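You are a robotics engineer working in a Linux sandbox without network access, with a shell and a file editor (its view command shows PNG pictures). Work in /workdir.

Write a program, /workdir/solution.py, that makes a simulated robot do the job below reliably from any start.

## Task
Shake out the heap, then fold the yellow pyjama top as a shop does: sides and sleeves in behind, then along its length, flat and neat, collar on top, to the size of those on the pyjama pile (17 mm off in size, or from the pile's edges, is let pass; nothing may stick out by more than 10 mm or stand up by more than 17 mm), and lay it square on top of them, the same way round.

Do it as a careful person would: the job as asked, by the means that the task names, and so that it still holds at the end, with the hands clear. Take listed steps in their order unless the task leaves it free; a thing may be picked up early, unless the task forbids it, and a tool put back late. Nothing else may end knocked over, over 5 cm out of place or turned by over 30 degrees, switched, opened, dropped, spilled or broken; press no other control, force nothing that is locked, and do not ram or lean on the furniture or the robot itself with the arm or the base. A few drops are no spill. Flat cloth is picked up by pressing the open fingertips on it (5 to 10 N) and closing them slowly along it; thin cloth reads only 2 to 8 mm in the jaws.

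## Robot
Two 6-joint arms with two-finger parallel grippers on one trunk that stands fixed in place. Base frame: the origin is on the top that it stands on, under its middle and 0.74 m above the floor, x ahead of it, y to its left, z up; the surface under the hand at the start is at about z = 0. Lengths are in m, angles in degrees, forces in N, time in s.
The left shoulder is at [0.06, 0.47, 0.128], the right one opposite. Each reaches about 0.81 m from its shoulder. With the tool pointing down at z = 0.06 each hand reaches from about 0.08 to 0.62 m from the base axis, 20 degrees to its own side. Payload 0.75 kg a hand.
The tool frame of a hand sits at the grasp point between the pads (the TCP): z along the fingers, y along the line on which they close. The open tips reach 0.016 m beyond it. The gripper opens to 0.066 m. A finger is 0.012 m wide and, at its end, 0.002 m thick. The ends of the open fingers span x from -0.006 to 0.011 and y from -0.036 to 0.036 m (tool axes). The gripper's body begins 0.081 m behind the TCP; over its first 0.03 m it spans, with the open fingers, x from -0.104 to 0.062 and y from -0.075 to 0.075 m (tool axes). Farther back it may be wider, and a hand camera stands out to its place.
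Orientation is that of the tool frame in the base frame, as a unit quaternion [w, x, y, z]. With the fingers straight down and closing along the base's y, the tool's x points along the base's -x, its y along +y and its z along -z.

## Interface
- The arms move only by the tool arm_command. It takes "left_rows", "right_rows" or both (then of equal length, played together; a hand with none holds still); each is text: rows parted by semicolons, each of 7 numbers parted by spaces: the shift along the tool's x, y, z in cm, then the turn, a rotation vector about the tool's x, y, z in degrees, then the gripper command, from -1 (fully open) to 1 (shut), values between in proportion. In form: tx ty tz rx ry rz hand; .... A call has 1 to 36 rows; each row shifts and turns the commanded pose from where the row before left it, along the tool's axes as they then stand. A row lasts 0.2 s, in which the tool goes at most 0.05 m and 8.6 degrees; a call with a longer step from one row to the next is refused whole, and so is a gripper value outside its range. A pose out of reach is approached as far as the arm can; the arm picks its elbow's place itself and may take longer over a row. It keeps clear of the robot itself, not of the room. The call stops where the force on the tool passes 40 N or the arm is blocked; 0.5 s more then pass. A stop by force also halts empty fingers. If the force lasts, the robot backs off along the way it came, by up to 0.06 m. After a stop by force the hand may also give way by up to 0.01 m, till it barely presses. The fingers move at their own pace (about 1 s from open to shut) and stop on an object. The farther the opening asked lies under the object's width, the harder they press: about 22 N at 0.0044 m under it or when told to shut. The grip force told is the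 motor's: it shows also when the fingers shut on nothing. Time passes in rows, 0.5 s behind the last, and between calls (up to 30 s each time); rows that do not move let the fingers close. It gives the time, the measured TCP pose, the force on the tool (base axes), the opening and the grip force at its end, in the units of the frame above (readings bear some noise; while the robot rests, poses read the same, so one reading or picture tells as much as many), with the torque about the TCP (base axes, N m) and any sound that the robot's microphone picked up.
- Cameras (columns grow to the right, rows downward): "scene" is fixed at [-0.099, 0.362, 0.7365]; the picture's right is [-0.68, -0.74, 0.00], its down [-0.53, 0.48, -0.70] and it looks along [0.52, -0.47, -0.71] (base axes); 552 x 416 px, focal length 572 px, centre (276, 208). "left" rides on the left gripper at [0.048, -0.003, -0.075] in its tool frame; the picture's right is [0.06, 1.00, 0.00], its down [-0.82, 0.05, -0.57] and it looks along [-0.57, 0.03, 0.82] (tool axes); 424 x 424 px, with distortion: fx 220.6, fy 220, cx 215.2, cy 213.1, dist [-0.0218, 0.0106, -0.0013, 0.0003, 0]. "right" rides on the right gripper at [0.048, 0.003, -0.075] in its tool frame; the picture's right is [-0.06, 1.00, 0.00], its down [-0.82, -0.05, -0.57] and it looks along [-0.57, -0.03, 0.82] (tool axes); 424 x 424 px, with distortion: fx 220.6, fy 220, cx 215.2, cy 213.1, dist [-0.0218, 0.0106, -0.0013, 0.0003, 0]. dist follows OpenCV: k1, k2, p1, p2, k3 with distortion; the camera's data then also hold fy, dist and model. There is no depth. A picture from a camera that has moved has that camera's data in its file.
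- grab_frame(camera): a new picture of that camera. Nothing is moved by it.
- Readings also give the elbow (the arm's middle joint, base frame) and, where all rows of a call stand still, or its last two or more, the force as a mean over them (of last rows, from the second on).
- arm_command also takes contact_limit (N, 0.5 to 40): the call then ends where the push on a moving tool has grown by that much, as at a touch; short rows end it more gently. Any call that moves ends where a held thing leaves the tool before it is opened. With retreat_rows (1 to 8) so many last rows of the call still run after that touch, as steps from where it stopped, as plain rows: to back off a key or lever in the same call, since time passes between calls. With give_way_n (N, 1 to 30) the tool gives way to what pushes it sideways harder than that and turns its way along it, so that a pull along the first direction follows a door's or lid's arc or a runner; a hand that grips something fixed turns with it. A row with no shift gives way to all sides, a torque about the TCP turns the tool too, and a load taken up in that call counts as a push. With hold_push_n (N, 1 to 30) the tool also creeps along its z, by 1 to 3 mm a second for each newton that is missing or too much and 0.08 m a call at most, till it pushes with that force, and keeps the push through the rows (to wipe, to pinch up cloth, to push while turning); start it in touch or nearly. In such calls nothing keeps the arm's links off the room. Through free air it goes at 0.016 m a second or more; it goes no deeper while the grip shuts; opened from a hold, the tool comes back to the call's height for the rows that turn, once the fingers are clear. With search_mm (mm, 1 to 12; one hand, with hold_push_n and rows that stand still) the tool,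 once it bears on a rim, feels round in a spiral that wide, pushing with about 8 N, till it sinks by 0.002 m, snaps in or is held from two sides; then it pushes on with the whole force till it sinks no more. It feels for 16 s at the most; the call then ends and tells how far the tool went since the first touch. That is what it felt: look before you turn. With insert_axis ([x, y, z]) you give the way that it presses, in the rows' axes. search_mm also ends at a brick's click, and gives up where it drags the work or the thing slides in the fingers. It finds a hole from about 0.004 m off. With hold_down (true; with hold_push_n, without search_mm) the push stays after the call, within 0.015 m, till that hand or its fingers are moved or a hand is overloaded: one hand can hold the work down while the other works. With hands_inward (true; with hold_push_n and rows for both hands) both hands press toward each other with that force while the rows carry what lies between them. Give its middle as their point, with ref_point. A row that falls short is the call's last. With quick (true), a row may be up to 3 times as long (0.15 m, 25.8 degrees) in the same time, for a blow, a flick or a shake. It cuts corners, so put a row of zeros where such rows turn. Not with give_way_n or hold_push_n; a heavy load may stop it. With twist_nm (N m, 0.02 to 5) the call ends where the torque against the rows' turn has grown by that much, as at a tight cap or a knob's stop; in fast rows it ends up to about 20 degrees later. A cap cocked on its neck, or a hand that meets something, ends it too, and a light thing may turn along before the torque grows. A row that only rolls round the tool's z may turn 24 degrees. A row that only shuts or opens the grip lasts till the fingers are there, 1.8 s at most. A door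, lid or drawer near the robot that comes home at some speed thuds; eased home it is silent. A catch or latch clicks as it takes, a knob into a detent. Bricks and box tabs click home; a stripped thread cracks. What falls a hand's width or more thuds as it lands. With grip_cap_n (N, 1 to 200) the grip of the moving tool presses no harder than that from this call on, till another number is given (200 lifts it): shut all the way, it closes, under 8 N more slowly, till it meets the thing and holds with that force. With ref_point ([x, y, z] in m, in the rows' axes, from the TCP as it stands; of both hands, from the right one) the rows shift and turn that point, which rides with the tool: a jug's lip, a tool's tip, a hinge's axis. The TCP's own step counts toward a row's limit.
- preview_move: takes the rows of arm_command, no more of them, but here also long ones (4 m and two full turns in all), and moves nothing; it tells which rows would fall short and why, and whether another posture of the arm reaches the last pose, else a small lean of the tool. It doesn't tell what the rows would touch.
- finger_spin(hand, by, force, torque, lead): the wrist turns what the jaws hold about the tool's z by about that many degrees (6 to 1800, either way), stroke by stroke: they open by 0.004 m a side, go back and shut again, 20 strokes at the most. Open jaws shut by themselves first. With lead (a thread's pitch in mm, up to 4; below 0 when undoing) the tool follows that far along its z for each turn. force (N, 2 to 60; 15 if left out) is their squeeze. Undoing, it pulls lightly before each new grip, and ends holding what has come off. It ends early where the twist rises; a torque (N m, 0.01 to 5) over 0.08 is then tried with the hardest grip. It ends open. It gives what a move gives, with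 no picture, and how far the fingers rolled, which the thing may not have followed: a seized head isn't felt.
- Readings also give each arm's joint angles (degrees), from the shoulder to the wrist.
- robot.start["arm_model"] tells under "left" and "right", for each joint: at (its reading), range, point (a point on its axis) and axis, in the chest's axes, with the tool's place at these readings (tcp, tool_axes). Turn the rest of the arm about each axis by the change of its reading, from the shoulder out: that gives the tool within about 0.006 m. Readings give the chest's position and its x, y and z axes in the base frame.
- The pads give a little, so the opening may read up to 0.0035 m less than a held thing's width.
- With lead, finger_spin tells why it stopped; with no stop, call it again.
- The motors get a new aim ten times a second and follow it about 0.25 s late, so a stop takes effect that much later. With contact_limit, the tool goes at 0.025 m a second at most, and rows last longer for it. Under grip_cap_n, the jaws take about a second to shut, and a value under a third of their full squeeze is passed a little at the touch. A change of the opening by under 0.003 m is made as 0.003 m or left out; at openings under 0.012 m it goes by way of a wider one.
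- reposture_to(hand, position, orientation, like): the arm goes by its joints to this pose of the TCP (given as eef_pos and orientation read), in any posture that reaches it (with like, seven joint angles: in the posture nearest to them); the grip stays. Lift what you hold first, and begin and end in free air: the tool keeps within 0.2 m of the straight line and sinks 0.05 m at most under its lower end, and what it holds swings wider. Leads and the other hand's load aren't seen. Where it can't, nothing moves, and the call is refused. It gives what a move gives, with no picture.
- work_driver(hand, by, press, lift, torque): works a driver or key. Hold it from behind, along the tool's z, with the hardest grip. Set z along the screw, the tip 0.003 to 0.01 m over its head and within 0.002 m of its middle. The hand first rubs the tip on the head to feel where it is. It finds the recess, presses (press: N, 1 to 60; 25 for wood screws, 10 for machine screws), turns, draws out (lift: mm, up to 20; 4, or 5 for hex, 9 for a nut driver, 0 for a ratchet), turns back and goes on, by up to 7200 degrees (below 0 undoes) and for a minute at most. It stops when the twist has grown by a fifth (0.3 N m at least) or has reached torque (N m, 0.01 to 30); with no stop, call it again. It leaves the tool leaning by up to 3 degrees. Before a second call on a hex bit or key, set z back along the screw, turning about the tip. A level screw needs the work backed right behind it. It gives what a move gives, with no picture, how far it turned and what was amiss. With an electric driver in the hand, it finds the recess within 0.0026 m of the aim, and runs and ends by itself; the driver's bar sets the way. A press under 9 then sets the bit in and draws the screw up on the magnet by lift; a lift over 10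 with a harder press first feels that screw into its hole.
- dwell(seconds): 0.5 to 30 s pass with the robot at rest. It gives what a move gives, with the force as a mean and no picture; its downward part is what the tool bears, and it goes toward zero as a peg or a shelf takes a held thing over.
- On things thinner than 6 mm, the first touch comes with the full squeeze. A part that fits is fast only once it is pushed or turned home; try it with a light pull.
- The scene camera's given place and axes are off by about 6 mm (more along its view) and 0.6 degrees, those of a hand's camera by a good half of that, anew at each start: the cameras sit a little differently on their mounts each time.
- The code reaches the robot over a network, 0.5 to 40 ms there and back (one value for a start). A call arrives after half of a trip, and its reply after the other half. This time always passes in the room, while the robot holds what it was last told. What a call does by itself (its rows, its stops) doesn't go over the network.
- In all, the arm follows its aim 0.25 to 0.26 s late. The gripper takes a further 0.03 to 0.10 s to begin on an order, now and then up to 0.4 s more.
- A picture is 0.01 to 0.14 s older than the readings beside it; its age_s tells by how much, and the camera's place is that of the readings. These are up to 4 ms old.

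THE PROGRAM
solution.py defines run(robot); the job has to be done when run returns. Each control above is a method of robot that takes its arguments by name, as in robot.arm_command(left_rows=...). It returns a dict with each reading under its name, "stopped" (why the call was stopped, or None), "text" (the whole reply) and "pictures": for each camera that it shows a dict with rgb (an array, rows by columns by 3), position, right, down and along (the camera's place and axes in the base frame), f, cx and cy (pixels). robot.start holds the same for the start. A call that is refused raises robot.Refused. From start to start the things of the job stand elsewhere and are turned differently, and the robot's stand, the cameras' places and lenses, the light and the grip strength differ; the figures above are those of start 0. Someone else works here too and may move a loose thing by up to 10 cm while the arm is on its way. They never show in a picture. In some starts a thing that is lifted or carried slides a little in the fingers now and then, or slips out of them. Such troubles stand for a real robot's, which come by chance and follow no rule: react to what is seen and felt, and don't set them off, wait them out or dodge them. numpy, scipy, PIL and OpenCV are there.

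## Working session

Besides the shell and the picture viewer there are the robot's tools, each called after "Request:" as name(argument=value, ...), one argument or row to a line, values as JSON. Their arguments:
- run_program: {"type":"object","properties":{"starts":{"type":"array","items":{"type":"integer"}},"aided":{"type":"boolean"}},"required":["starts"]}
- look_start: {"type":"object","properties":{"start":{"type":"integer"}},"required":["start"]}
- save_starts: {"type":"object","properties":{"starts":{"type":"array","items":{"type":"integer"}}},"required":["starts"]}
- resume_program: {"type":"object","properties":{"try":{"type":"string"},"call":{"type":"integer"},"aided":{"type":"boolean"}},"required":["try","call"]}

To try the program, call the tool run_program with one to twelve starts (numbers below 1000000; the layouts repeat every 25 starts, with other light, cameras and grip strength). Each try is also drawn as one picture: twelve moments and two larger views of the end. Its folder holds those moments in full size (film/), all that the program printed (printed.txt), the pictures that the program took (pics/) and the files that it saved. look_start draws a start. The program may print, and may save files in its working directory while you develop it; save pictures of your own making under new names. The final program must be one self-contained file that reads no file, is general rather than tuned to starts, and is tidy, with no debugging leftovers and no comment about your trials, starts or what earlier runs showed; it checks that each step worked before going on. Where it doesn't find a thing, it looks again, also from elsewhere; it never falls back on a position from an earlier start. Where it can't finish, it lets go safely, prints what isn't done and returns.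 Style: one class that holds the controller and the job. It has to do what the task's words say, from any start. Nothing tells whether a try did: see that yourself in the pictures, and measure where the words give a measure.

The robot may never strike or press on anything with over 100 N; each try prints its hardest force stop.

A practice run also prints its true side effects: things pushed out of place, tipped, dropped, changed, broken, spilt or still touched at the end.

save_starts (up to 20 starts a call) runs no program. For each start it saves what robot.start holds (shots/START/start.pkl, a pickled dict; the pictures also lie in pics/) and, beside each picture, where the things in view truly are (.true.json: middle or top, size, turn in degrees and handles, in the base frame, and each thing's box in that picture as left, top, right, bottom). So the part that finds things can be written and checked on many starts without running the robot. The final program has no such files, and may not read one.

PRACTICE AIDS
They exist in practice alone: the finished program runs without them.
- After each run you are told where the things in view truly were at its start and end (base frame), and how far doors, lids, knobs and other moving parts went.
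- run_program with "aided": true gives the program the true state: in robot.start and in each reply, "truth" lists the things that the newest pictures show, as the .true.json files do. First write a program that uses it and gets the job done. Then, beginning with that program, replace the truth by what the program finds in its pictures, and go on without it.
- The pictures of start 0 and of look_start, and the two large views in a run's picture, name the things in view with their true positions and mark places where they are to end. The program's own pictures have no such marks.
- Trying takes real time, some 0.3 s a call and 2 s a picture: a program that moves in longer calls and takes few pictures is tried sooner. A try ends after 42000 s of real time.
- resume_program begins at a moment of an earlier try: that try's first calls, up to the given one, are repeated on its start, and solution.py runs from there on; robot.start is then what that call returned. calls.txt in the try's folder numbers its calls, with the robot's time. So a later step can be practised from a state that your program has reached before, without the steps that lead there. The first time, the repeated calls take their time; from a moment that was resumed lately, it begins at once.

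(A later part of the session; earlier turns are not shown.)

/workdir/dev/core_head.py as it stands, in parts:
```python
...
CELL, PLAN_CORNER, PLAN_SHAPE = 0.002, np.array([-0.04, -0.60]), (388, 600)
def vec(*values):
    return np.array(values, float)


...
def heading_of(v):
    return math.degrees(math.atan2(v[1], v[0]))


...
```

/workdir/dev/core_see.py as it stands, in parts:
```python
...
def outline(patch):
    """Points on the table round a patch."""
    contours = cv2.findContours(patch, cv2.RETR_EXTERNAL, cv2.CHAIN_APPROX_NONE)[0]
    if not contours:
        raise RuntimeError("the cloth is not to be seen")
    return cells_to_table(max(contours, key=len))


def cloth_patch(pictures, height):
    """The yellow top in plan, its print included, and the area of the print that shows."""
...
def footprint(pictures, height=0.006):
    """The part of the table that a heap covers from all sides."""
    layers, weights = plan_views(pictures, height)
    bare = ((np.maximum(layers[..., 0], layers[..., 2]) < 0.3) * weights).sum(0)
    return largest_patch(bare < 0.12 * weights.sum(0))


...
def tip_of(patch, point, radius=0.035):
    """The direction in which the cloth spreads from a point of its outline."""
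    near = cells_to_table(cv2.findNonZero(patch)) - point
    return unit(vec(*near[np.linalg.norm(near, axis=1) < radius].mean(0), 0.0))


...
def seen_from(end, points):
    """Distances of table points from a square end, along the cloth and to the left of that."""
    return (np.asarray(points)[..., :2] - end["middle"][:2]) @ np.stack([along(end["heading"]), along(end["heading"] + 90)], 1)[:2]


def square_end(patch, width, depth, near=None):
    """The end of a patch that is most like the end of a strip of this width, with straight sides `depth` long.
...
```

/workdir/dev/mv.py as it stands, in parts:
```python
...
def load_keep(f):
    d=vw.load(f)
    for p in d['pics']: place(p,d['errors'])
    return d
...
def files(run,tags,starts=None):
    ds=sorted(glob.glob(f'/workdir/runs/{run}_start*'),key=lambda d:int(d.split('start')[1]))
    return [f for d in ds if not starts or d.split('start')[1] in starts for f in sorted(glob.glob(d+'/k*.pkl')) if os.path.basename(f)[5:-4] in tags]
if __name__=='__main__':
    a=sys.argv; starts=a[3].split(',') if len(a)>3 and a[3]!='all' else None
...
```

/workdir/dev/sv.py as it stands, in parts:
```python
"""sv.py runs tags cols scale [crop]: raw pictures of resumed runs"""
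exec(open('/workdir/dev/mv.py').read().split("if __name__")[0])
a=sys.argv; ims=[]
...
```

```bash
cd /workdir/runs; for r in 017 018 019 020 021 022 023 024; do head -1 ${r}_*/log.txt | cut -c1-330; done; grep -h -v "^\[[0-9. #]*\]   " 016_start4/log.txt | cut -c1-420 | tail -40; cat ../dev/tl.py
```

```text
[367.4 0 #0] {'src': '016_start4', 'skew': 40, 'tilt': 16, 'first': 0.042, 'opening': 0.062, 'film': 1}
[367.4 0 #0] {'src': '016_start4', 'skew': 40, 'tilt': 26, 'first': 0.042, 'opening': 0.062, 'film': 1}
[367.4 0 #0] {'src': '016_start4', 'skew': 90, 'ahead': 0.02, 'tilt': 20, 'first': 0.042, 'opening': 0.062, 'film': 1}
[367.4 0 #0] {'src': '016_start4', 'skew': 40, 'tilt': 22, 'first': 0.04, 'opening': 0.06, 'level': 0.016, 'last': 30, 'brush': 0.04}
[367.4 0 #0] {'src': '016_start4', 'skew': 25, 'tilt': 20, 'first': 0.04, 'opening': 0.06, 'level': 0.016, 'last': 0, 'brush': 0.04}
[367.4 0 #0] {'src': '016_start4', 'skew': 40, 'tilt': 22, 'first': 0.034, 'opening': 0.056, 'level': 0.02, 'last': 30, 'brush': 0.015, 'open': 0.045}
[367.4 0 #0] {'src': '016_start4', 'skew': 40, 'tilt': 22, 'first': 0.04, 'opening': 0.06, 'level': 0.016, 'last': 30, 'brush': 0.04, 'pull': 0.035, 'taut': 0.008}
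[367.4 0 #0] {'src': '016_start4', 'skew': 40, 'tilt': 13, 'first': 0.04, 'opening': 0.06, 'level': 0.012, 'last': 30, 'brush': 0.04, 'pull': 0.035, 'taut': 0.014}
[153.6 756 #115] KEEP 4 lay {'centre': [0.396, 0.044, 0.004], 'corners': [[0.169, 0.205, 0.016], [0.167, -0.117, 0.01], [0.535, -0.14, 0.015], [0.535, 0.231, 0.012]], 'top_z': 0.029, 'own_corners': [[0.169, 0.205, 0.016], [0.167, -0.117, 0.01], [0.53, -0.105, 0.024], [0.51, 0.182, 0.015]], 'lies_open': 0.92, 'neck': [0.591, 0.039, 0.002]} PILES {True: ([0.457, -0.412, 0.031], -117.0), False: ([0.466, -0.408, 0.01], -
[153.6 756 #115] top {'middle': array([0.1578, 0.0432, 0.    ]), 'heading': 0.5592318493771415, 'width': 0.3256651962698294, 'fit': 0.99936384, 'length': 0.4397367864583018, 'face_up': True, 'sleeves': (0.1855954102573269, 0.19077709113538804), 'area': 0.141416}
[186.7 925 #138] KEEP 5 stroked {'centre': [0.391, 0.064, 0.004], 'corners': [[0.155, 0.205, 0.006], [0.183, -0.12, 0.009], [0.53, -0.133, 0.012], [0.496, 0.299, 0.003]], 'top_z': 0.025, 'own_corners': [[0.155, 0.205, 0.006], [0.183, -0.12, 0.009], [0.526, -0.128, 0.016], [0.496, 0.299, 0.003]], 'lies_open': 0.91, 'neck': [0.567, 0.061, 0.017]} PILES {True: ([0.457, -0.412, 0.031], -117.0), False: ([0.466, -0.408, 0.
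[186.7 925 #138] top {'middle': array([0.158 , 0.0415, 0.    ]), 'heading': 5.230996865756481, 'width': 0.3218415156130622, 'fit': 0.97436607, 'length': 0.4301381410411128, 'face_up': True, 'sleeves': (0.23623495229651445, 0.20612642643328424), 'area': 0.137672}
[197.0 962 #143] PINCH hem left (0.026, 0.04, 1, 4, 7) 0 0.0025
[206.1 1060 #145] PINCH hem right (0.026, 0.04, 1, 4, 7) 0 0.0026
[225.6 1195 #160] KEEP 6 lay {'centre': [0.333, 0.05, 0.004], 'corners': [[0.215, 0.286, 0.009], [0.215, -0.178, 0.006], [0.556, -0.116, 0.007], [0.56, 0.209, 0.002]], 'top_z': 0.02, 'own_corners': [[0.56, 0.209, 0.002], [0.556, -0.116, 0.007], [0.21, -0.171, 0.01], [0.215, 0.286, 0.009]], 'lies_open': 0.96, 'neck': [0.135, 0.053, 0.002]} PILES {True: ([0.457, -0.412, 0.031], -117.0), False: ([0.466, -0.408, 0.01], -
[225.6 1195 #160] top {'middle': array([0.5576, 0.0451, 0.    ]), 'heading': 179.3557722214248, 'width': 0.3288093539025689, 'fit': 0.9996842, 'length': 0.4401591835500154, 'face_up': False, 'sleeves': (0.22702436734576034, 0.2431033342719075), 'area': 0.148084}
[235.8 1237 #165] PINCH side right (0.026, 0.04, 1, 4, 7) 0 0.0022
[255.9 1380 #173] PINCH side left (0.026, 0.04, 1, 4, 7) 0 0.0026
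[270.4 1490 #185] KEEP 7 sides {'centre': [0.344, 0.052, 0.006], 'corners': [[0.134, 0.112, 0.002], [0.258, -0.181, 0.003], [0.568, -0.05, 0.006], [0.266, 0.291, 0.002]], 'top_z': 0.034, 'own_corners': [[0.553, 0.077, 0.016], [0.555, -0.005, 0.023], [0.251, -0.175, 0.007], [0.257, 0.286, 0.008]], 'lies_open': 0.8, 'neck': [0.143, 0.057, 0.002]} PILES {True: ([0.457, -0.412, 0.031], -117.0), False: ([0.466, -0.408, 0.
[270.4 1491 #185] cuff (0.32983793849511145, 0.2228896962860632) (0.2898179796544552, 0.22243994992799024)
[285.0 1591 #190] PINCH cuff right (0.026, 0.04, 1, 4, 7) 0 0.0038
[289.8 1637 #192] cuff (0.3263433885900129, 0.2392160237091505) (0.28632468778112746, 0.2376434091731822)
[301.9 1684 #198] PINCH cuff left (0.026, 0.04, 1, 4, 7) 0 0.0027
[313.0 1736 #210] KEEP 8 strip {'centre': [0.341, 0.044, 0.007], 'corners': [[0.156, 0.145, 0.007], [0.163, -0.05, 0.006], [0.568, -0.051, 0.004], [0.563, 0.145, 0.008]], 'top_z': 0.034, 'own_corners': [[0.549, 0.078, 0.012], [0.554, -0.007, 0.023], [0.237, 0.056, 0.016], [0.24, 0.017, 0.034]], 'lies_open': 0.57, 'neck': [0.143, 0.057, 0.002]} PILES {True: ([0.457, -0.412, 0.031], -117.0), False: ([0.466, -0.408, 0.0
[313.0 1736 #210] strip {'middle': array([0.5603, 0.0476, 0.    ]), 'heading': -178.53194444782417, 'width': 0.20397310170458233, 'fit': 0.9674364, 'length': 0.43627950805769666}
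[325.6 1832 #214] PINCH length left (0.028, 0.048, 1, 8, 7) 0 0.0083
[330.1 1880 #216] PINCH length right (0.028, 0.048, 1, 8, 7) 0 0.0025
[346.7 1986 #229] KEEP 9 pack {'centre': [0.259, 0.04, 0.011], 'corners': [[0.155, 0.141, 0.006], [0.163, -0.056, 0.023], [0.352, -0.064, 0.018], [0.352, 0.142, 0.015]], 'top_z': 0.04, 'own_corners': [[0.158, 0.073, 0.004], [0.165, -0.04, 0.005], [0.239, 0.054, 0.013], [0.236, 0.004, 0.018]], 'lies_open': 0.3, 'neck': [0.146, 0.052, 0.002]} PILES {True: ([0.457, -0.412, 0.031], -117.0), False: ([0.466, -0.408, 0.01],
[346.7 1986 #229] pack {'middle': array([0.3541, 0.0442, 0.    ]), 'heading': -179.36487063540437, 'width': 0.21145635931435972, 'fit': 0.99316996, 'length': 0.22571272621940827}
[359.1 2000 #236] KEEP 10 g_pushed {'centre': [0.259, 0.04, 0.011], 'corners': [[0.155, 0.141, 0.006], [0.163, -0.056, 0.023], [0.352, -0.064, 0.018], [0.352, 0.142, 0.015]], 'top_z': 0.04, 'own_corners': [[0.158, 0.073, 0.004], [0.165, -0.04, 0.005], [0.239, 0.054, 0.013], [0.236, 0.004, 0.018]], 'lies_open': 0.3, 'neck': [0.146, 0.052, 0.002]} PILES {True: ([0.448, -0.152, 0.031], -55.0), False: ([0.454, -0.148, 0.
[360.5 2001 #237] expected (0.27, 60) [ 0.4343 -0.152   0.    ] 34.102046902879465
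[367.4 2006 #245] KEEP 11 pile {'centre': [0.259, 0.04, 0.011], 'corners': [[0.155, 0.141, 0.006], [0.163, -0.056, 0.023], [0.352, -0.064, 0.018], [0.352, 0.142, 0.015]], 'top_z': 0.04, 'own_corners': [[0.158, 0.073, 0.004], [0.165, -0.04, 0.005], [0.239, 0.054, 0.013], [0.236, 0.004, 0.018]], 'lies_open': 0.3, 'neck': [0.146, 0.052, 0.002]} PILES {True: ([0.448, -0.151, 0.031], -55.0), False: ([0.454, -0.147, 0.01],
[367.4 2006 #245] pile {'middle': array([ 0.4395, -0.1512,  0.    ]), 'heading': 35.22838384335387, 'width': 0.18898232138576854, 'fit': 0.98095906, 'length': 0.2285643551897209}
[377.4 2079 #249] PINCH pack left (0.03, 0.052, 1, 7, 7) 0 0.0035
[386.5 2211 #251] PINCH pack right (0.03, 0.052, 1, 7, 7) 0 0.0
[396.7 2368 #254] PINCH pack right (0.03, 0.052, 1, 7, 7) 0.004 0.0038
[397.6 2383 #258] KEEP 12 g_pack_lift {'centre': [0.258, 0.038, 0.014], 'corners': [[0.169, -0.064, 0.007], [0.342, -0.07, 0.02], [0.354, 0.136, 0.014], [0.157, 0.142, 0.006]], 'top_z': 0.069, 'own_corners': [[0.166, 0.084, 0.05], [0.163, -0.039, 0.038], [0.236, 0.052, 0.013], [0.232, 0.003, 0.019]], 'lies_open': 0.3, 'neck': [0.145, 0.052, 0.002]} PILES {True: ([0.448, -0.151, 0.031], -55.0), False: ([0.454, -0.147,
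[397.6 2383 #258] LIFT 0.21716999758611188 [0.145, 0.052, 0.002] [[0.166, 0.084, 0.05], [0.163, -0.039, 0.038], [0.236, 0.052, 0.013], [0.232, 0.003, 0.019]]
[413.9 2519 #266] PINCH pack left (0.05, 0.064, 1, 6, 8) 0 0.007
[422.9 2611 #268] PINCH pack right (0.05, 0.064, 1, 6, 8) 0 0.0063
[424.4 2624 #272] KEEP 13 g_pack_lift {'centre': [0.262, 0.038, 0.016], 'corners': [[0.172, -0.066, 0.008], [0.345, -0.07, 0.01], [0.356, 0.136, 0.013], [0.16, 0.14, 0.004]], 'top_z': 0.079, 'own_corners': [[0.188, 0.097, 0.053], [0.203, -0.032, 0.049], [0.238, 0.051, 0.013], [0.234, 0.001, 0.018]], 'lies_open': 0.3, 'neck': [0.148, 0.051, 0.002]} PILES {True: ([0.448, -0.151, 0.031], -55.0), False: ([0.454, -0.147, 
[424.4 2624 #272] LIFT 0.21716999758611188 [0.148, 0.051, 0.002] [[0.188, 0.097, 0.053], [0.203, -0.032, 0.049], [0.238, 0.051, 0.013], [0.234, 0.001, 0.018]]
[426.1 2638 #276] KEEP 14 g_pack_up {'centre': [0.255, 0.039, 0.073], 'corners': [[0.172, -0.066, 0.008], [0.308, -0.06, 0.055], [0.317, 0.133, 0.045], [0.159, 0.14, 0.004]], 'top_z': 0.26, 'own_corners': [[0.225, 0.095, 0.229], [0.244, -0.036, 0.221], [0.238, 0.051, 0.013], [0.234, 0.001, 0.019]], 'lies_open': 0.23, 'neck': [0.148, 0.051, 0.002]} PILES {True: ([0.448, -0.151, 0.031], -55.0), False: ([0.454, -0.147, 
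[429.1 2666 #280] KEEP 15 g_pack_over {'centre': [0.325, -0.159, 0.083], 'corners': [[0.189, -0.193, 0.006], [0.409, -0.294, 0.232], [0.388, -0.07, 0.057], [0.259, 0.0, 0.003]], 'top_z': 0.257, 'own_corners': [[0.316, -0.189, 0.225], [0.395, -0.28, 0.228], [0.29, -0.111, 0.014], [0.267, -0.156, 0.018]], 'lies_open': 0.31, 'neck': [0.211, -0.077, 0.002]} PILES {True: ([0.448, -0.151, 0.031], -55.0), False: ([0.454, -0
[432.3 2702 #284] KEEP 16 g_pack_down {'centre': [0.36, -0.14, 0.036], 'corners': [[0.199, -0.203, 0.008], [0.545, -0.207, 0.054], [0.538, -0.181, 0.049], [0.256, -0.004, 0.004]], 'top_z': 0.094, 'own_corners': [[0.439, -0.092, 0.053], [0.53, -0.189, 0.052], [0.29, -0.112, 0.015], [0.272, -0.159, 0.017]], 'lies_open': 0.4, 'neck': [0.212, -0.084, 0.002]} PILES {True: ([0.448, -0.151, 0.031], -55.0), False: ([0.454, -
[441.4 2726 #297] KEEP 17 laid {'centre': [0.36, -0.139, 0.036], 'corners': [[0.199, -0.203, 0.008], [0.544, -0.204, 0.055], [0.544, -0.123, 0.045], [0.256, -0.004, 0.004]], 'top_z': 0.094, 'own_corners': [[0.472, -0.081, 0.058], [0.53, -0.176, 0.066], [0.29, -0.111, 0.015], [0.272, -0.159, 0.017]], 'lies_open': 0.44, 'neck': [0.212, -0.084, 0.002]} PILES {True: ([0.448, -0.151, 0.031], -55.0), False: ([0.454, -0.147
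[456.2 2792 #304] KEEP 18 g_pushed {'centre': [0.427, -0.351, 0.035], 'corners': [[0.291, -0.241, 0.008], [0.467, -0.54, 0.055], [0.537, -0.499, 0.045], [0.458, -0.186, 0.002]], 'top_z': 0.092, 'own_corners': [[0.535, -0.417, 0.058], [0.484, -0.514, 0.066], [0.415, -0.28, 0.014], [0.364, -0.283, 0.018]], 'lies_open': 0.43, 'neck': [0.403, -0.199, 0.002]} PILES {True: ([0.463, -0.432, 0.031], -114.0), False: ([0.472, 
[464.7 2804 #313] KEEP 19 final {'centre': [0.427, -0.351, 0.035], 'corners': [[0.29, -0.241, 0.008], [0.466, -0.54, 0.055], [0.537, -0.5, 0.045], [0.456, -0.184, 0.002]], 'top_z': 0.091, 'own_corners': [[0.535, -0.417, 0.058], [0.484, -0.514, 0.066], [0.415, -0.28, 0.014], [0.364, -0.283, 0.018]], 'lies_open': 0.43, 'neck': [0.402, -0.198, 0.002]} PILES {True: ([0.463, -0.432, 0.031], -114.0), False: ([0.472, -0.429
"""offline helpers"""
import sys,glob,pickle,os,numpy as np,cv2,time
sys.path.insert(0,'/workdir/dev'); import vw
for _f in ('core_head','core_cam','core_see'): exec(open(f'/workdir/dev/{_f}.py').read())
def old_picture(f):
    d=vw.load(f); p=dict(d['pic']); p['camera']=d['cam']; p['axes']=camera_axes(p); p['position']=np.asarray(p['position'],float)
    if d['cam']!='scene': p['joints']=np.array(d['read'][d['cam']+'_joint angles'])[[0,1,3,4,5,6]]*JOINT_SIGN[d['cam']]
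    p['tag']=d['tag']; p['truth']=d.get('truth'); return p
def place(p,errors):
    p['place'],p['view']=corrected_camera(p,errors[p['camera']]); p['layers']=colour_layers(p); return p
def mosaic(pics,height=0.003,up=2,box=(0.0,0.7,-0.55,0.45),power=3):
    """rgb mosaic, +x up, +y left"""
    x0,x1,y0,y1=box; res=CELL/up
    X,Y=np.meshgrid(np.arange(x1,x0,-res),np.arange(y1,y0,-res),indexing='ij'); P=np.stack([X,Y,np.full(X.shape,height)],-1)
    acc=np.zeros(X.shape+(3,),'f4'); W=np.zeros(X.shape,'f4')
    for p in pics:
        uv,d=project(p,P); ok=cv2.remap(p['layers'][...,3].copy(),uv,None,cv2.INTER_LINEAR)>0.99
        im=cv2.remap(p['rgb'],uv,None,cv2.INTER_CUBIC).astype('f4')
        m=(p['layers'][...,0]>0.8)&(p['layers'][...,3]>0)
        g=np.array([175,135,60])/np.median(p['rgb'][m],0) if m.sum()>500 else 1.0
        st=(p['place'][2]-height)/np.linalg.norm(P-p['place'],axis=2)
        w=np.minimum(cv2.distanceTransform(ok.astype('u1'),cv2.DIST_L2,3)/15,1)*(np.clip(st-0.35,0,1)**2/d**2)**power
        acc+=im*g*w[...,None]; W+=w
    return np.clip(acc/(W[...,None]+1e-12),0,255).astype('u1')
def px(p,box,up=2): return int(round((box[3]-p[1])/CELL*up)),int(round((box[1]-p[0])/CELL*up))
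def show_mask(m): return np.ascontiguousarray(m[::-1,::-1])
```

```bash
cd /workdir; python3 dev/pv.py 020,021,022,023,024 laid all 4
```

```text
(no output)
```

View /workdir/pics/v.png

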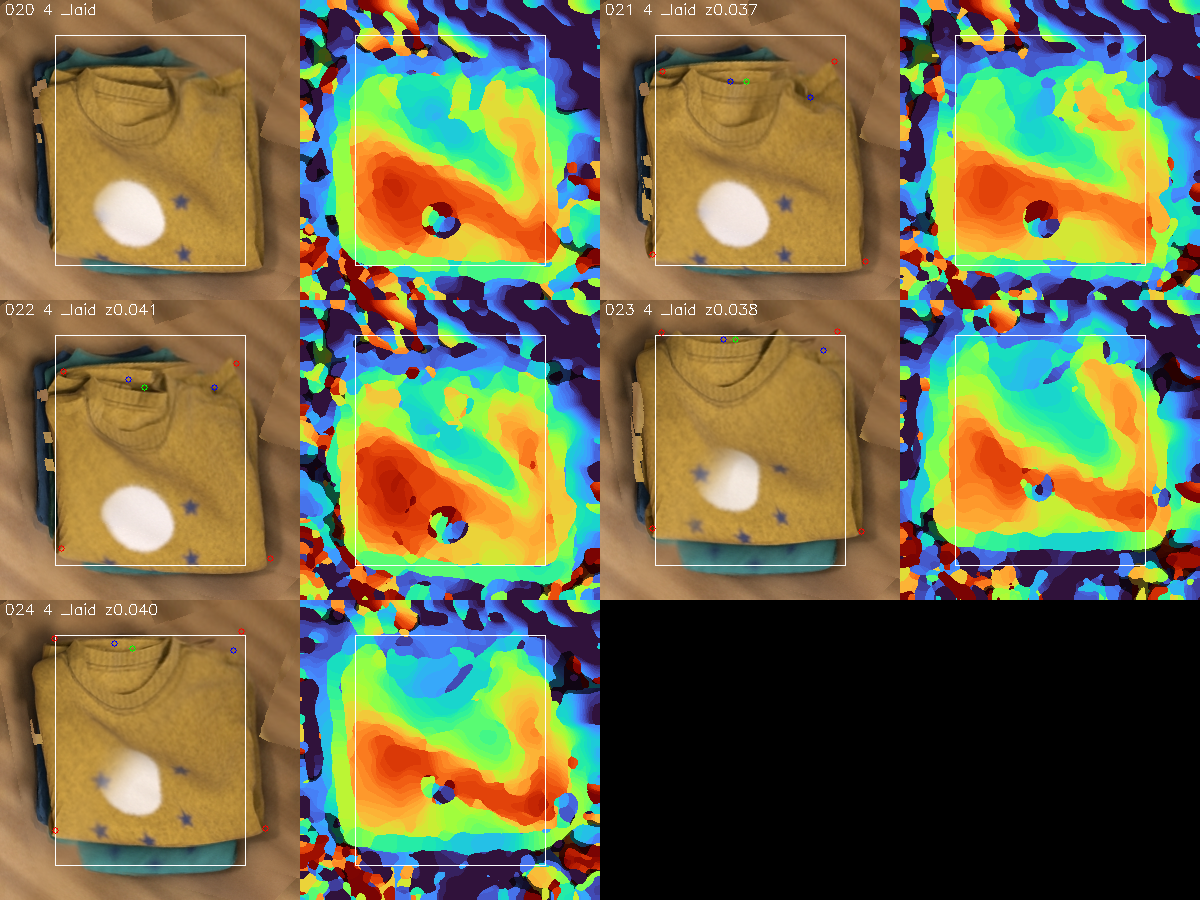

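```bash
cd /workdir/runs; grep -l "left the" */log.txt | tr '\n' ' '; echo; for f in $(grep -l "left the" */log.txt); do echo "== $f"; grep -B3 "left the" $f | cut -c1-260 | tail -5; done; echo; python3 - <<'E'
import re,glob
for f in sorted(glob.glob('/workdir/runs/01[0-6]*/log.txt')):
    P=[]
    for l in open(f):
        if 'pushed' in l or 'push' in l.split('{')[0]: break
        m=re.search(r'PILES \{.*?True: \(\[([-\d.]+), ([-\d.]+)',l)
        if m: P.append((float(m[1]),float(m[2])))
    if P and max(abs(a-P[0][0])+abs(b-P[0][1]) for a,b in P)>0.008: print(f,P[0],P[-1])
E
```

```text
010_start0/log.txt 011_start8/log.txt 015_start3/log.txt 015_start4/log.txt 016_start5/log.txt 
== 010_start0/log.txt
[105.1 349 #92]    4  l [0.525 0.156 0.01 ] e[ 4. -1.  7.] F[1.1, 0.0, 1.8] g0.0396 r [ 0.484 -0.128  0.006] e[-0.  6.  3.] F[0.9, 0.6, 7.4] g0.0403 
[107.6 377 #93]    10 {'hold_push_n': 7.0} l [0.508 0.159 0.005] e[ 6. -1.  2.] F[7.7, -4.8, 9.8] g0.0013 
[110.2 408 #94]    10 {'hold_push_n': 7.0} r [ 0.468 -0.127  0.005] e[4. 4. 2.] F[7.3, 4.3, 9.5] g0.0022 
[111.9 429 #95]    12  l [0.499 0.162 0.079] e[0. 0. 0.] F[0.2, -1.3, -0.4] g0.0 r [ 0.46  -0.127  0.077] e[0. 0. 0.] F[0.9, 1.2, 0.2] g0.002 stopped in row 4 (left hand): the held thing left the tool; the commanded pose is now the measured one
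== 011_start8/log.txt
[218.5 1343 #168]    11  r [0.166 0.018 0.124] e[-0. -6. -6.] F[-0.4, -5.2, -1.0] g0.0359 
[219.6 1344 #169]    3  r [0.165 0.023 0.029] e[-1. -1. -1.] F[-0.3, 1.4, 1.7] g0.0359 
[220.7 1352 #170]    3  r [0.166 0.026 0.009] e[-0.  2.  6.] F[-1.4, -0.3, 15.6] g0.0359 
[223.9 1395 #171]    13 {'hold_push_n': 7, 'insert_axis': [0.0, 0.0, 1.0]} r [0.17  0.023 0.01 ] e[0. 0. 0.] F[-0.5, 0.8, 4.1] g0.0059 stopped in row 11 (right hand): the held thing left the tool; the commanded pose is now the measured one
== 015_start3/log.txt
[372.8 2272 #249]    3  r [ 0.337 -0.016  0.01 ] e[-1. -3.  7.] F[-4.1, -5.5, 5.0] g0.0402 
[380.7 2371 #250]    13 {'hold_push_n': 7, 'insert_axis': [-0.3416, 0.0523, 0.9384]} r [ 0.322 -0.013  0.01 ] e[ 4. -0.  7.] F[3.8, 3.4, 8.4] g0.0038 
[380.7 2371 #250] PINCH pack right (0.02, 0.04, 1, 3, 7) 0.008 0.0038
[382.0 2385 #251]    9  l [0.283 0.138 0.086] e[0. 0. 0.] F[-1.0, -0.2, -2.8] g0.0 r [ 0.281 -0.021  0.077] e[0. 0. 0.] F[-1.5, 0.4, -2.7] g0.0 stopped in row 4 (left hand): the held thing left the tool; the commanded pose is now the measured one
== 015_start4/log.txt
[381.2 2152 #263]    3  r [ 0.344 -0.024  0.009] e[1. 1. 6.] F[0.5, -2.3, 12.4] g0.04 
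[389.2 2292 #264]    13 {'hold_push_n': 7, 'insert_axis': [-0.3416, 0.0523, 0.9384]} r [ 0.327 -0.027  0.01 ] e[4. 0. 7.] F[4.4, 3.7, 8.9] g0.0066 
[389.2 2292 #264] PINCH pack right (0.02, 0.04, 1, 3, 7) 0 0.0066
[390.7 2311 #265]    9  l [0.263 0.127 0.091] e[0. 0. 0.] F[-0.1, -0.8, -2.0] g0.0036 r [ 0.282 -0.036  0.089] e[0. 0. 0.] F[0.6, 1.4, -3.7] g0.0 stopped in row 4 (right hand): the held thing left the tool; the commanded pose is now the measured one
== 016_start5/log.txt
[299.8 1736 #197]    3  r [ 0.575 -0.033  0.02 ] e[ 1. -3. 17.] F[-10.3, -9.4, 15.7] g0.0384 
[307.8 1805 #198]    13 {'hold_push_n': 7, 'insert_axis': [0.6412, -0.0698, 0.7642]} r [ 0.566 -0.037  0.019] e[ 12. -10.  16.] F[8.8, 0.3, 8.5] g0.0057 
[307.8 1805 #198] PINCH length right (0.026, 0.04, 1, 4, 7) 0.008 0.0057
[309.7 1821 #199]    17  l [0.515 0.12  0.076] e[0. 0. 0.] F[-1.0, 0.0, -0.5] g0.0034 r [ 0.513 -0.033  0.066] e[0. 0. 0.] F[-2.0, -2.2, -1.1] g0.0 stopped in row 4 (right hand): the held thing left the tool; the commanded pose is now the measured one

/workdir/runs/014_start3/log.txt (0.266, -0.358) (0.277, -0.369)
```

```bash
cd /workdir; cat > /tmp/prof.py <<'E'
exec(open('/workdir/dev/mv.py').read().split("if __name__")[0])
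np.set_printoptions(linewidth=200)
for s in '0 1 2 3 4 5 6 7 8 9 11 20'.split():
    fs=files('016',['lay','stroked','sides','strip','pack'],[s])
    tags=[os.path.basename(f)[5:-4] for f in fs]
    if 'strip' not in tags: continue
    k=tags.index('sides')
    top=square_end(cloth_patch(load_keep(fs[k-1])['pics'],0.002)[0],0.325,0.22,180)
    out=[]
    for tag,h,ls in (('sides',0.005,(0.025,0.1)),('strip',0.009,(0.025,0.1,0.17,0.24,0.3,0.36,0.385)),('pack',0.014,(0.24,0.3,0.36))):
        if tag not in tags: continue
        loc=seen_from(top,outline(cloth_patch(load_keep(fs[tags.index(tag)])['pics'],h)[0]))
        row=[]
        for l in ls:
            a=loc[np.abs(loc[:,0]-l)<0.005,1]
            row.append('%3d/%3d'%(1000*a.max(),-1000*a.min()) if len(a) else '   -   ')
        out.append(' '.join(row))
    print('%2s'%s,' | '.join(out))
E
python3 /tmp/prof.py
```

```text
 0  98/105 102/107 |  96/105  98/107  98/105  98/101  98/ 97  93/ 96  89/ 96 |  98/105 100/101  97/100
 1  79/100 113/108 |  81/104  99/101 102/ 95 102/ 87  99/ 90  95/ 88  95/ 86
 2 101/102 106/107 |  99/ 96 103/ 97 102/ 92  99/ 94  95/ 91  93/ 88  89/ 82 | 105/101 103/ 99  95/ 95
 3  97/ 78 104/ 97 |  97/ 80 104/ 85 103/ 90  98/ 92  92/ 93  85/ 96  81/ 96 | 100/ 98  96/101  87/106
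 4  95/100 106/103 |  97/102 106/ 97 107/ 97 105/ 94 102/ 97 103/ 98 101/ 98 | 107/100 110/ 99 111/100
 5 104/ 96 108/103 | 100/ 98 108/101 109/103 103/ 98 100/101  97/102  90/101 | 103/100 100/101  95/102
 6 102/108 105/110 |  98/104 103/ 96 104/ 98 102/ 98  99/ 97  93/ 99  94/ 97 | 106/106 106/103 101/103
 7  87/107 107/108 |  91/109  98/104  97/ 97  94/ 91  88/ 92  85/ 96  82/ 92 |  95/ 96  98/ 94  95/ 95
 8 103/ 94 111/106 | 105/100 113/105 117/102  95/ 96  81/100  66/103  61/104 | 111/100 107/104 104/105
 9  91/105 105/104 |  87/105  91/ 97  95/102  97/ 99 102/101  80/103  73/103 |  95/103  94/101  96/103
11  94/100 109/108 |  94/102 109/ 96 106/ 92  99/ 85  89/ 86  80/ 88  78/ 87 | 110/ 93 115/ 92 109/ 96
20  94/ 99 104/105 |  94/ 97 106/101 118/ 95 121/ 92 103/ 98  71/ 90  61/ 84 | 127/ 98 103/102 111/ 98
```

```bash
cd /workdir; python3 dev/mv.py 016 strip all 6 1.3 "(0.08,0.62,-0.1,0.2)"
```

```text
(no output)
```

View /workdir/pics/v.png

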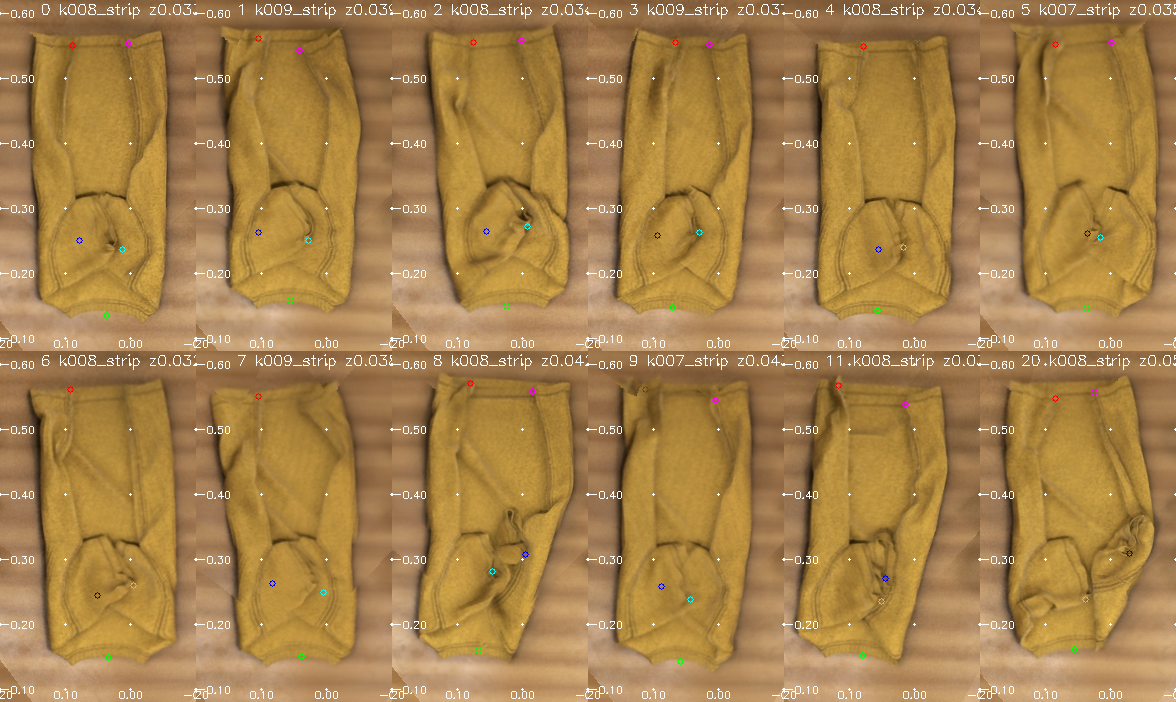

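```bash
cd /workdir; cat > /tmp/g.py <<'E'
import re,glob
for f in sorted(glob.glob('/workdir/runs/016*/log.txt')):
    out=[];tag=''
    for l in open(f):
        m=re.search(r'KEEP \d+ (\w+)',l)
        if m: tag=m[1]
        if '] top {' in l:
            d=eval(l.split('] top ')[1].replace('array',''))
            out.append('%s(%.2f,%.2f) h%d w%d f%.2f L%d %s s%d/%d'%(tag[:4],d['middle'][0],d['middle'][1],d['heading'],1000*d['width'],d['fit'],1000*d['length'],'U' if d['face_up'] else 'd',1000*d['sleeves'][0],1000*d['sleeves'][1]))
    print(f.split('start')[1].split('/')[0],' | '.join(out))
E
python3 /tmp/g.py
cat > /tmp/h.py <<'E'
exec(open('/workdir/dev/mv.py').read().split("if __name__")[0])
import re
for f in files('016',['heap']):
    d=load_keep(f); patch=footprint(d['pics'])
    hull = cv2.convexHull(outline(patch).astype(np.float32)).reshape(-1, 2).astype(float)
    ends = sorted(max(itertools.combinations(hull, 2), key=lambda two: np.linalg.norm(two[0] - two[1])), key=lambda p: -p[1])
    sp=[vec(*e,0)+0.018*tip_of(patch,e) for e in ends]
    L=open(os.path.dirname(f)+'/log.txt').read().split('\n'); k=[i for i,l in enumerate(L) if 'PINCH heap' in l][:2]
    was=[np.array(re.search(r' [lr] \[([^\]]*)\]',L[i-1])[1].split(),float) for i in k]
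    print(f.split('start')[1][:2],[(1000*(a-b)[:2]).round() for a,b in zip(sp,was)],[round(heading_of(tip_of(patch,e))) for e in ends],round(patch.sum()*CELL**2,4))
E
python3 /tmp/h.py
```

```text
0 lay1(0.50,0.01) h173 w323 f0.98 L302 d s249/224 | lay(0.16,0.04) h0 w329 f1.00 L441 U s187/244 | stro(0.16,0.04) h0 w325 f1.00 L437 U s239/246 | lay(0.57,0.04) h-179 w328 f1.00 L444 d s245/232
1 lay1(0.50,0.01) h173 w323 f0.99 L304 d s258/223 | lay(0.16,0.04) h0 w327 f1.00 L446 U s216/245 | stro(0.16,0.04) h2 w326 f1.00 L433 U s253/247 | lay(0.57,0.05) h179 w324 f1.00 L442 d s190/199 | stro(0.57,0.05) h178 w324 f1.00 L433 d s258/249
11 lay1(0.52,0.06) h-174 w320 f0.99 L313 U s216/242 | acro(0.35,-0.02) h87 w320 f0.99 L277 U s191/195 | lay(0.57,0.04) h-178 w316 f0.99 L442 d s186/187 | stro(0.57,0.05) h172 w318 f0.97 L428 d s205/244
2 lay1(0.49,0.01) h-179 w323 f0.99 L302 U s198/247 | acro(0.34,-0.03) h89 w324 f1.00 L285 d s188/207 | lay(0.57,0.05) h-177 w322 f1.00 L437 d s193/232 | stro(0.57,0.05) h-176 w321 f0.99 L434 d s250/240
20 lay1(0.52,0.05) h-176 w321 f1.00 L310 U s220/239 | acro(0.34,-0.03) h88 w322 f1.00 L290 d s193/214 | lay(0.57,0.07) h-177 w322 f0.98 L443 d s200/231 | stro(0.57,0.06) h-179 w317 f1.00 L437 d s191/226
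3 lay1(0.51,0.02) h177 w317 f0.94 L309 d s233/236 | lay(0.16,0.05) h0 w323 f1.00 L440 U s235/196 | stro(0.16,0.05) h-3 w321 f1.00 L431 U s242/243 | lay(0.56,0.05) h178 w324 f1.00 L437 d s207/229 | stro(0.56,0.05) h179 w322 f1.00 L434 d s248/235
4 lay1(0.50,0.02) h174 w322 f0.99 L302 d s243/224 | lay(0.16,0.04) h0 w325 f1.00 L439 U s185/190 | stro(0.16,0.04) h5 w321 f0.97 L430 U s236/206 | lay(0.56,0.05) h179 w328 f1.00 L440 d s227/243
5 lay1(0.49,0.01) h178 w321 f1.00 L304 U s211/254 | acro(0.35,-0.02) h91 w320 f0.97 L279 d s178/199 | lay(0.58,0.05) h-177 w313 f1.00 L451 d s235/235
6 lay1(0.49,0.02) h173 w323 f0.99 L293 d s248/224 | lay(0.16,0.04) h1 w324 f1.00 L438 U s194/248 | stro(0.16,0.04) h3 w322 f1.00 L426 U s249/244 | lay(0.57,0.05) h-176 w317 f1.00 L440 d s235/243
7 lay1(0.46,0.05) h173 w314 f0.95 L289 d s246/204 | lay(0.16,0.06) h1 w320 f0.96 L443 U s188/246 | stro(0.17,0.07) h1 w319 f0.99 L438 U s233/248 | lay(0.56,0.07) h-175 w326 f0.99 L445 d s193/222 | stro(0.56,0.07) h-175 w325 f0.99 L431 d s247/251
8 lay1(0.52,0.06) h-174 w319 f1.00 L316 U s223/246 | acro(0.35,-0.02) h89 w321 f1.00 L261 d s203/193 | lay(0.58,0.04) h177 w313 f0.99 L444 d s202/236 | stro(0.58,0.03) h176 w312 f0.99 L439 d s197/232
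9 lay1(0.48,0.02) h175 w312 f0.99 L309 U s189/242 | acro(0.34,-0.01) h90 w329 f0.96 L268 d s176/219 | lay(0.57,0.04) h178 w318 f0.99 L448 d s239/230
0/ [array([-2.,  4.]), array([ 1., -6.])] [-61, 97] 0.0282
1/ [array([-6.,  6.]), array([ 1., -8.])] [-58, 94] 0.027
2/ [array([-2.,  3.]), array([-5., -8.])] [-80, 118] 0.0279
3/ [array([-3.,  4.]), array([ 0., -1.])] [-60, 96] 0.027
4/ [array([-2.,  2.]), array([-1., -9.])] [-58, 93] 0.0284
5/ [array([-1.,  4.]), array([ 2., -8.])] [-87, 122] 0.0256
6/ [array([-4.,  3.]), array([ 0., -9.])] [-58, 96] 0.0282
7/ [array([-3.,  6.]), array([13., -2.])] [-58, 128] 0.0247
8/ [array([1., 4.]), array([-6., -7.])] [-85, 121] 0.0258
9/ [array([-1.,  3.]), array([  5., -10.])] [-87, 119] 0.0247
11 [array([0., 3.]), array([-1., -4.])] [-86, 120] 0.0274
20 [array([-2.,  4.]), array([ 1., -5.])] [-85, 123] 0.0277
```

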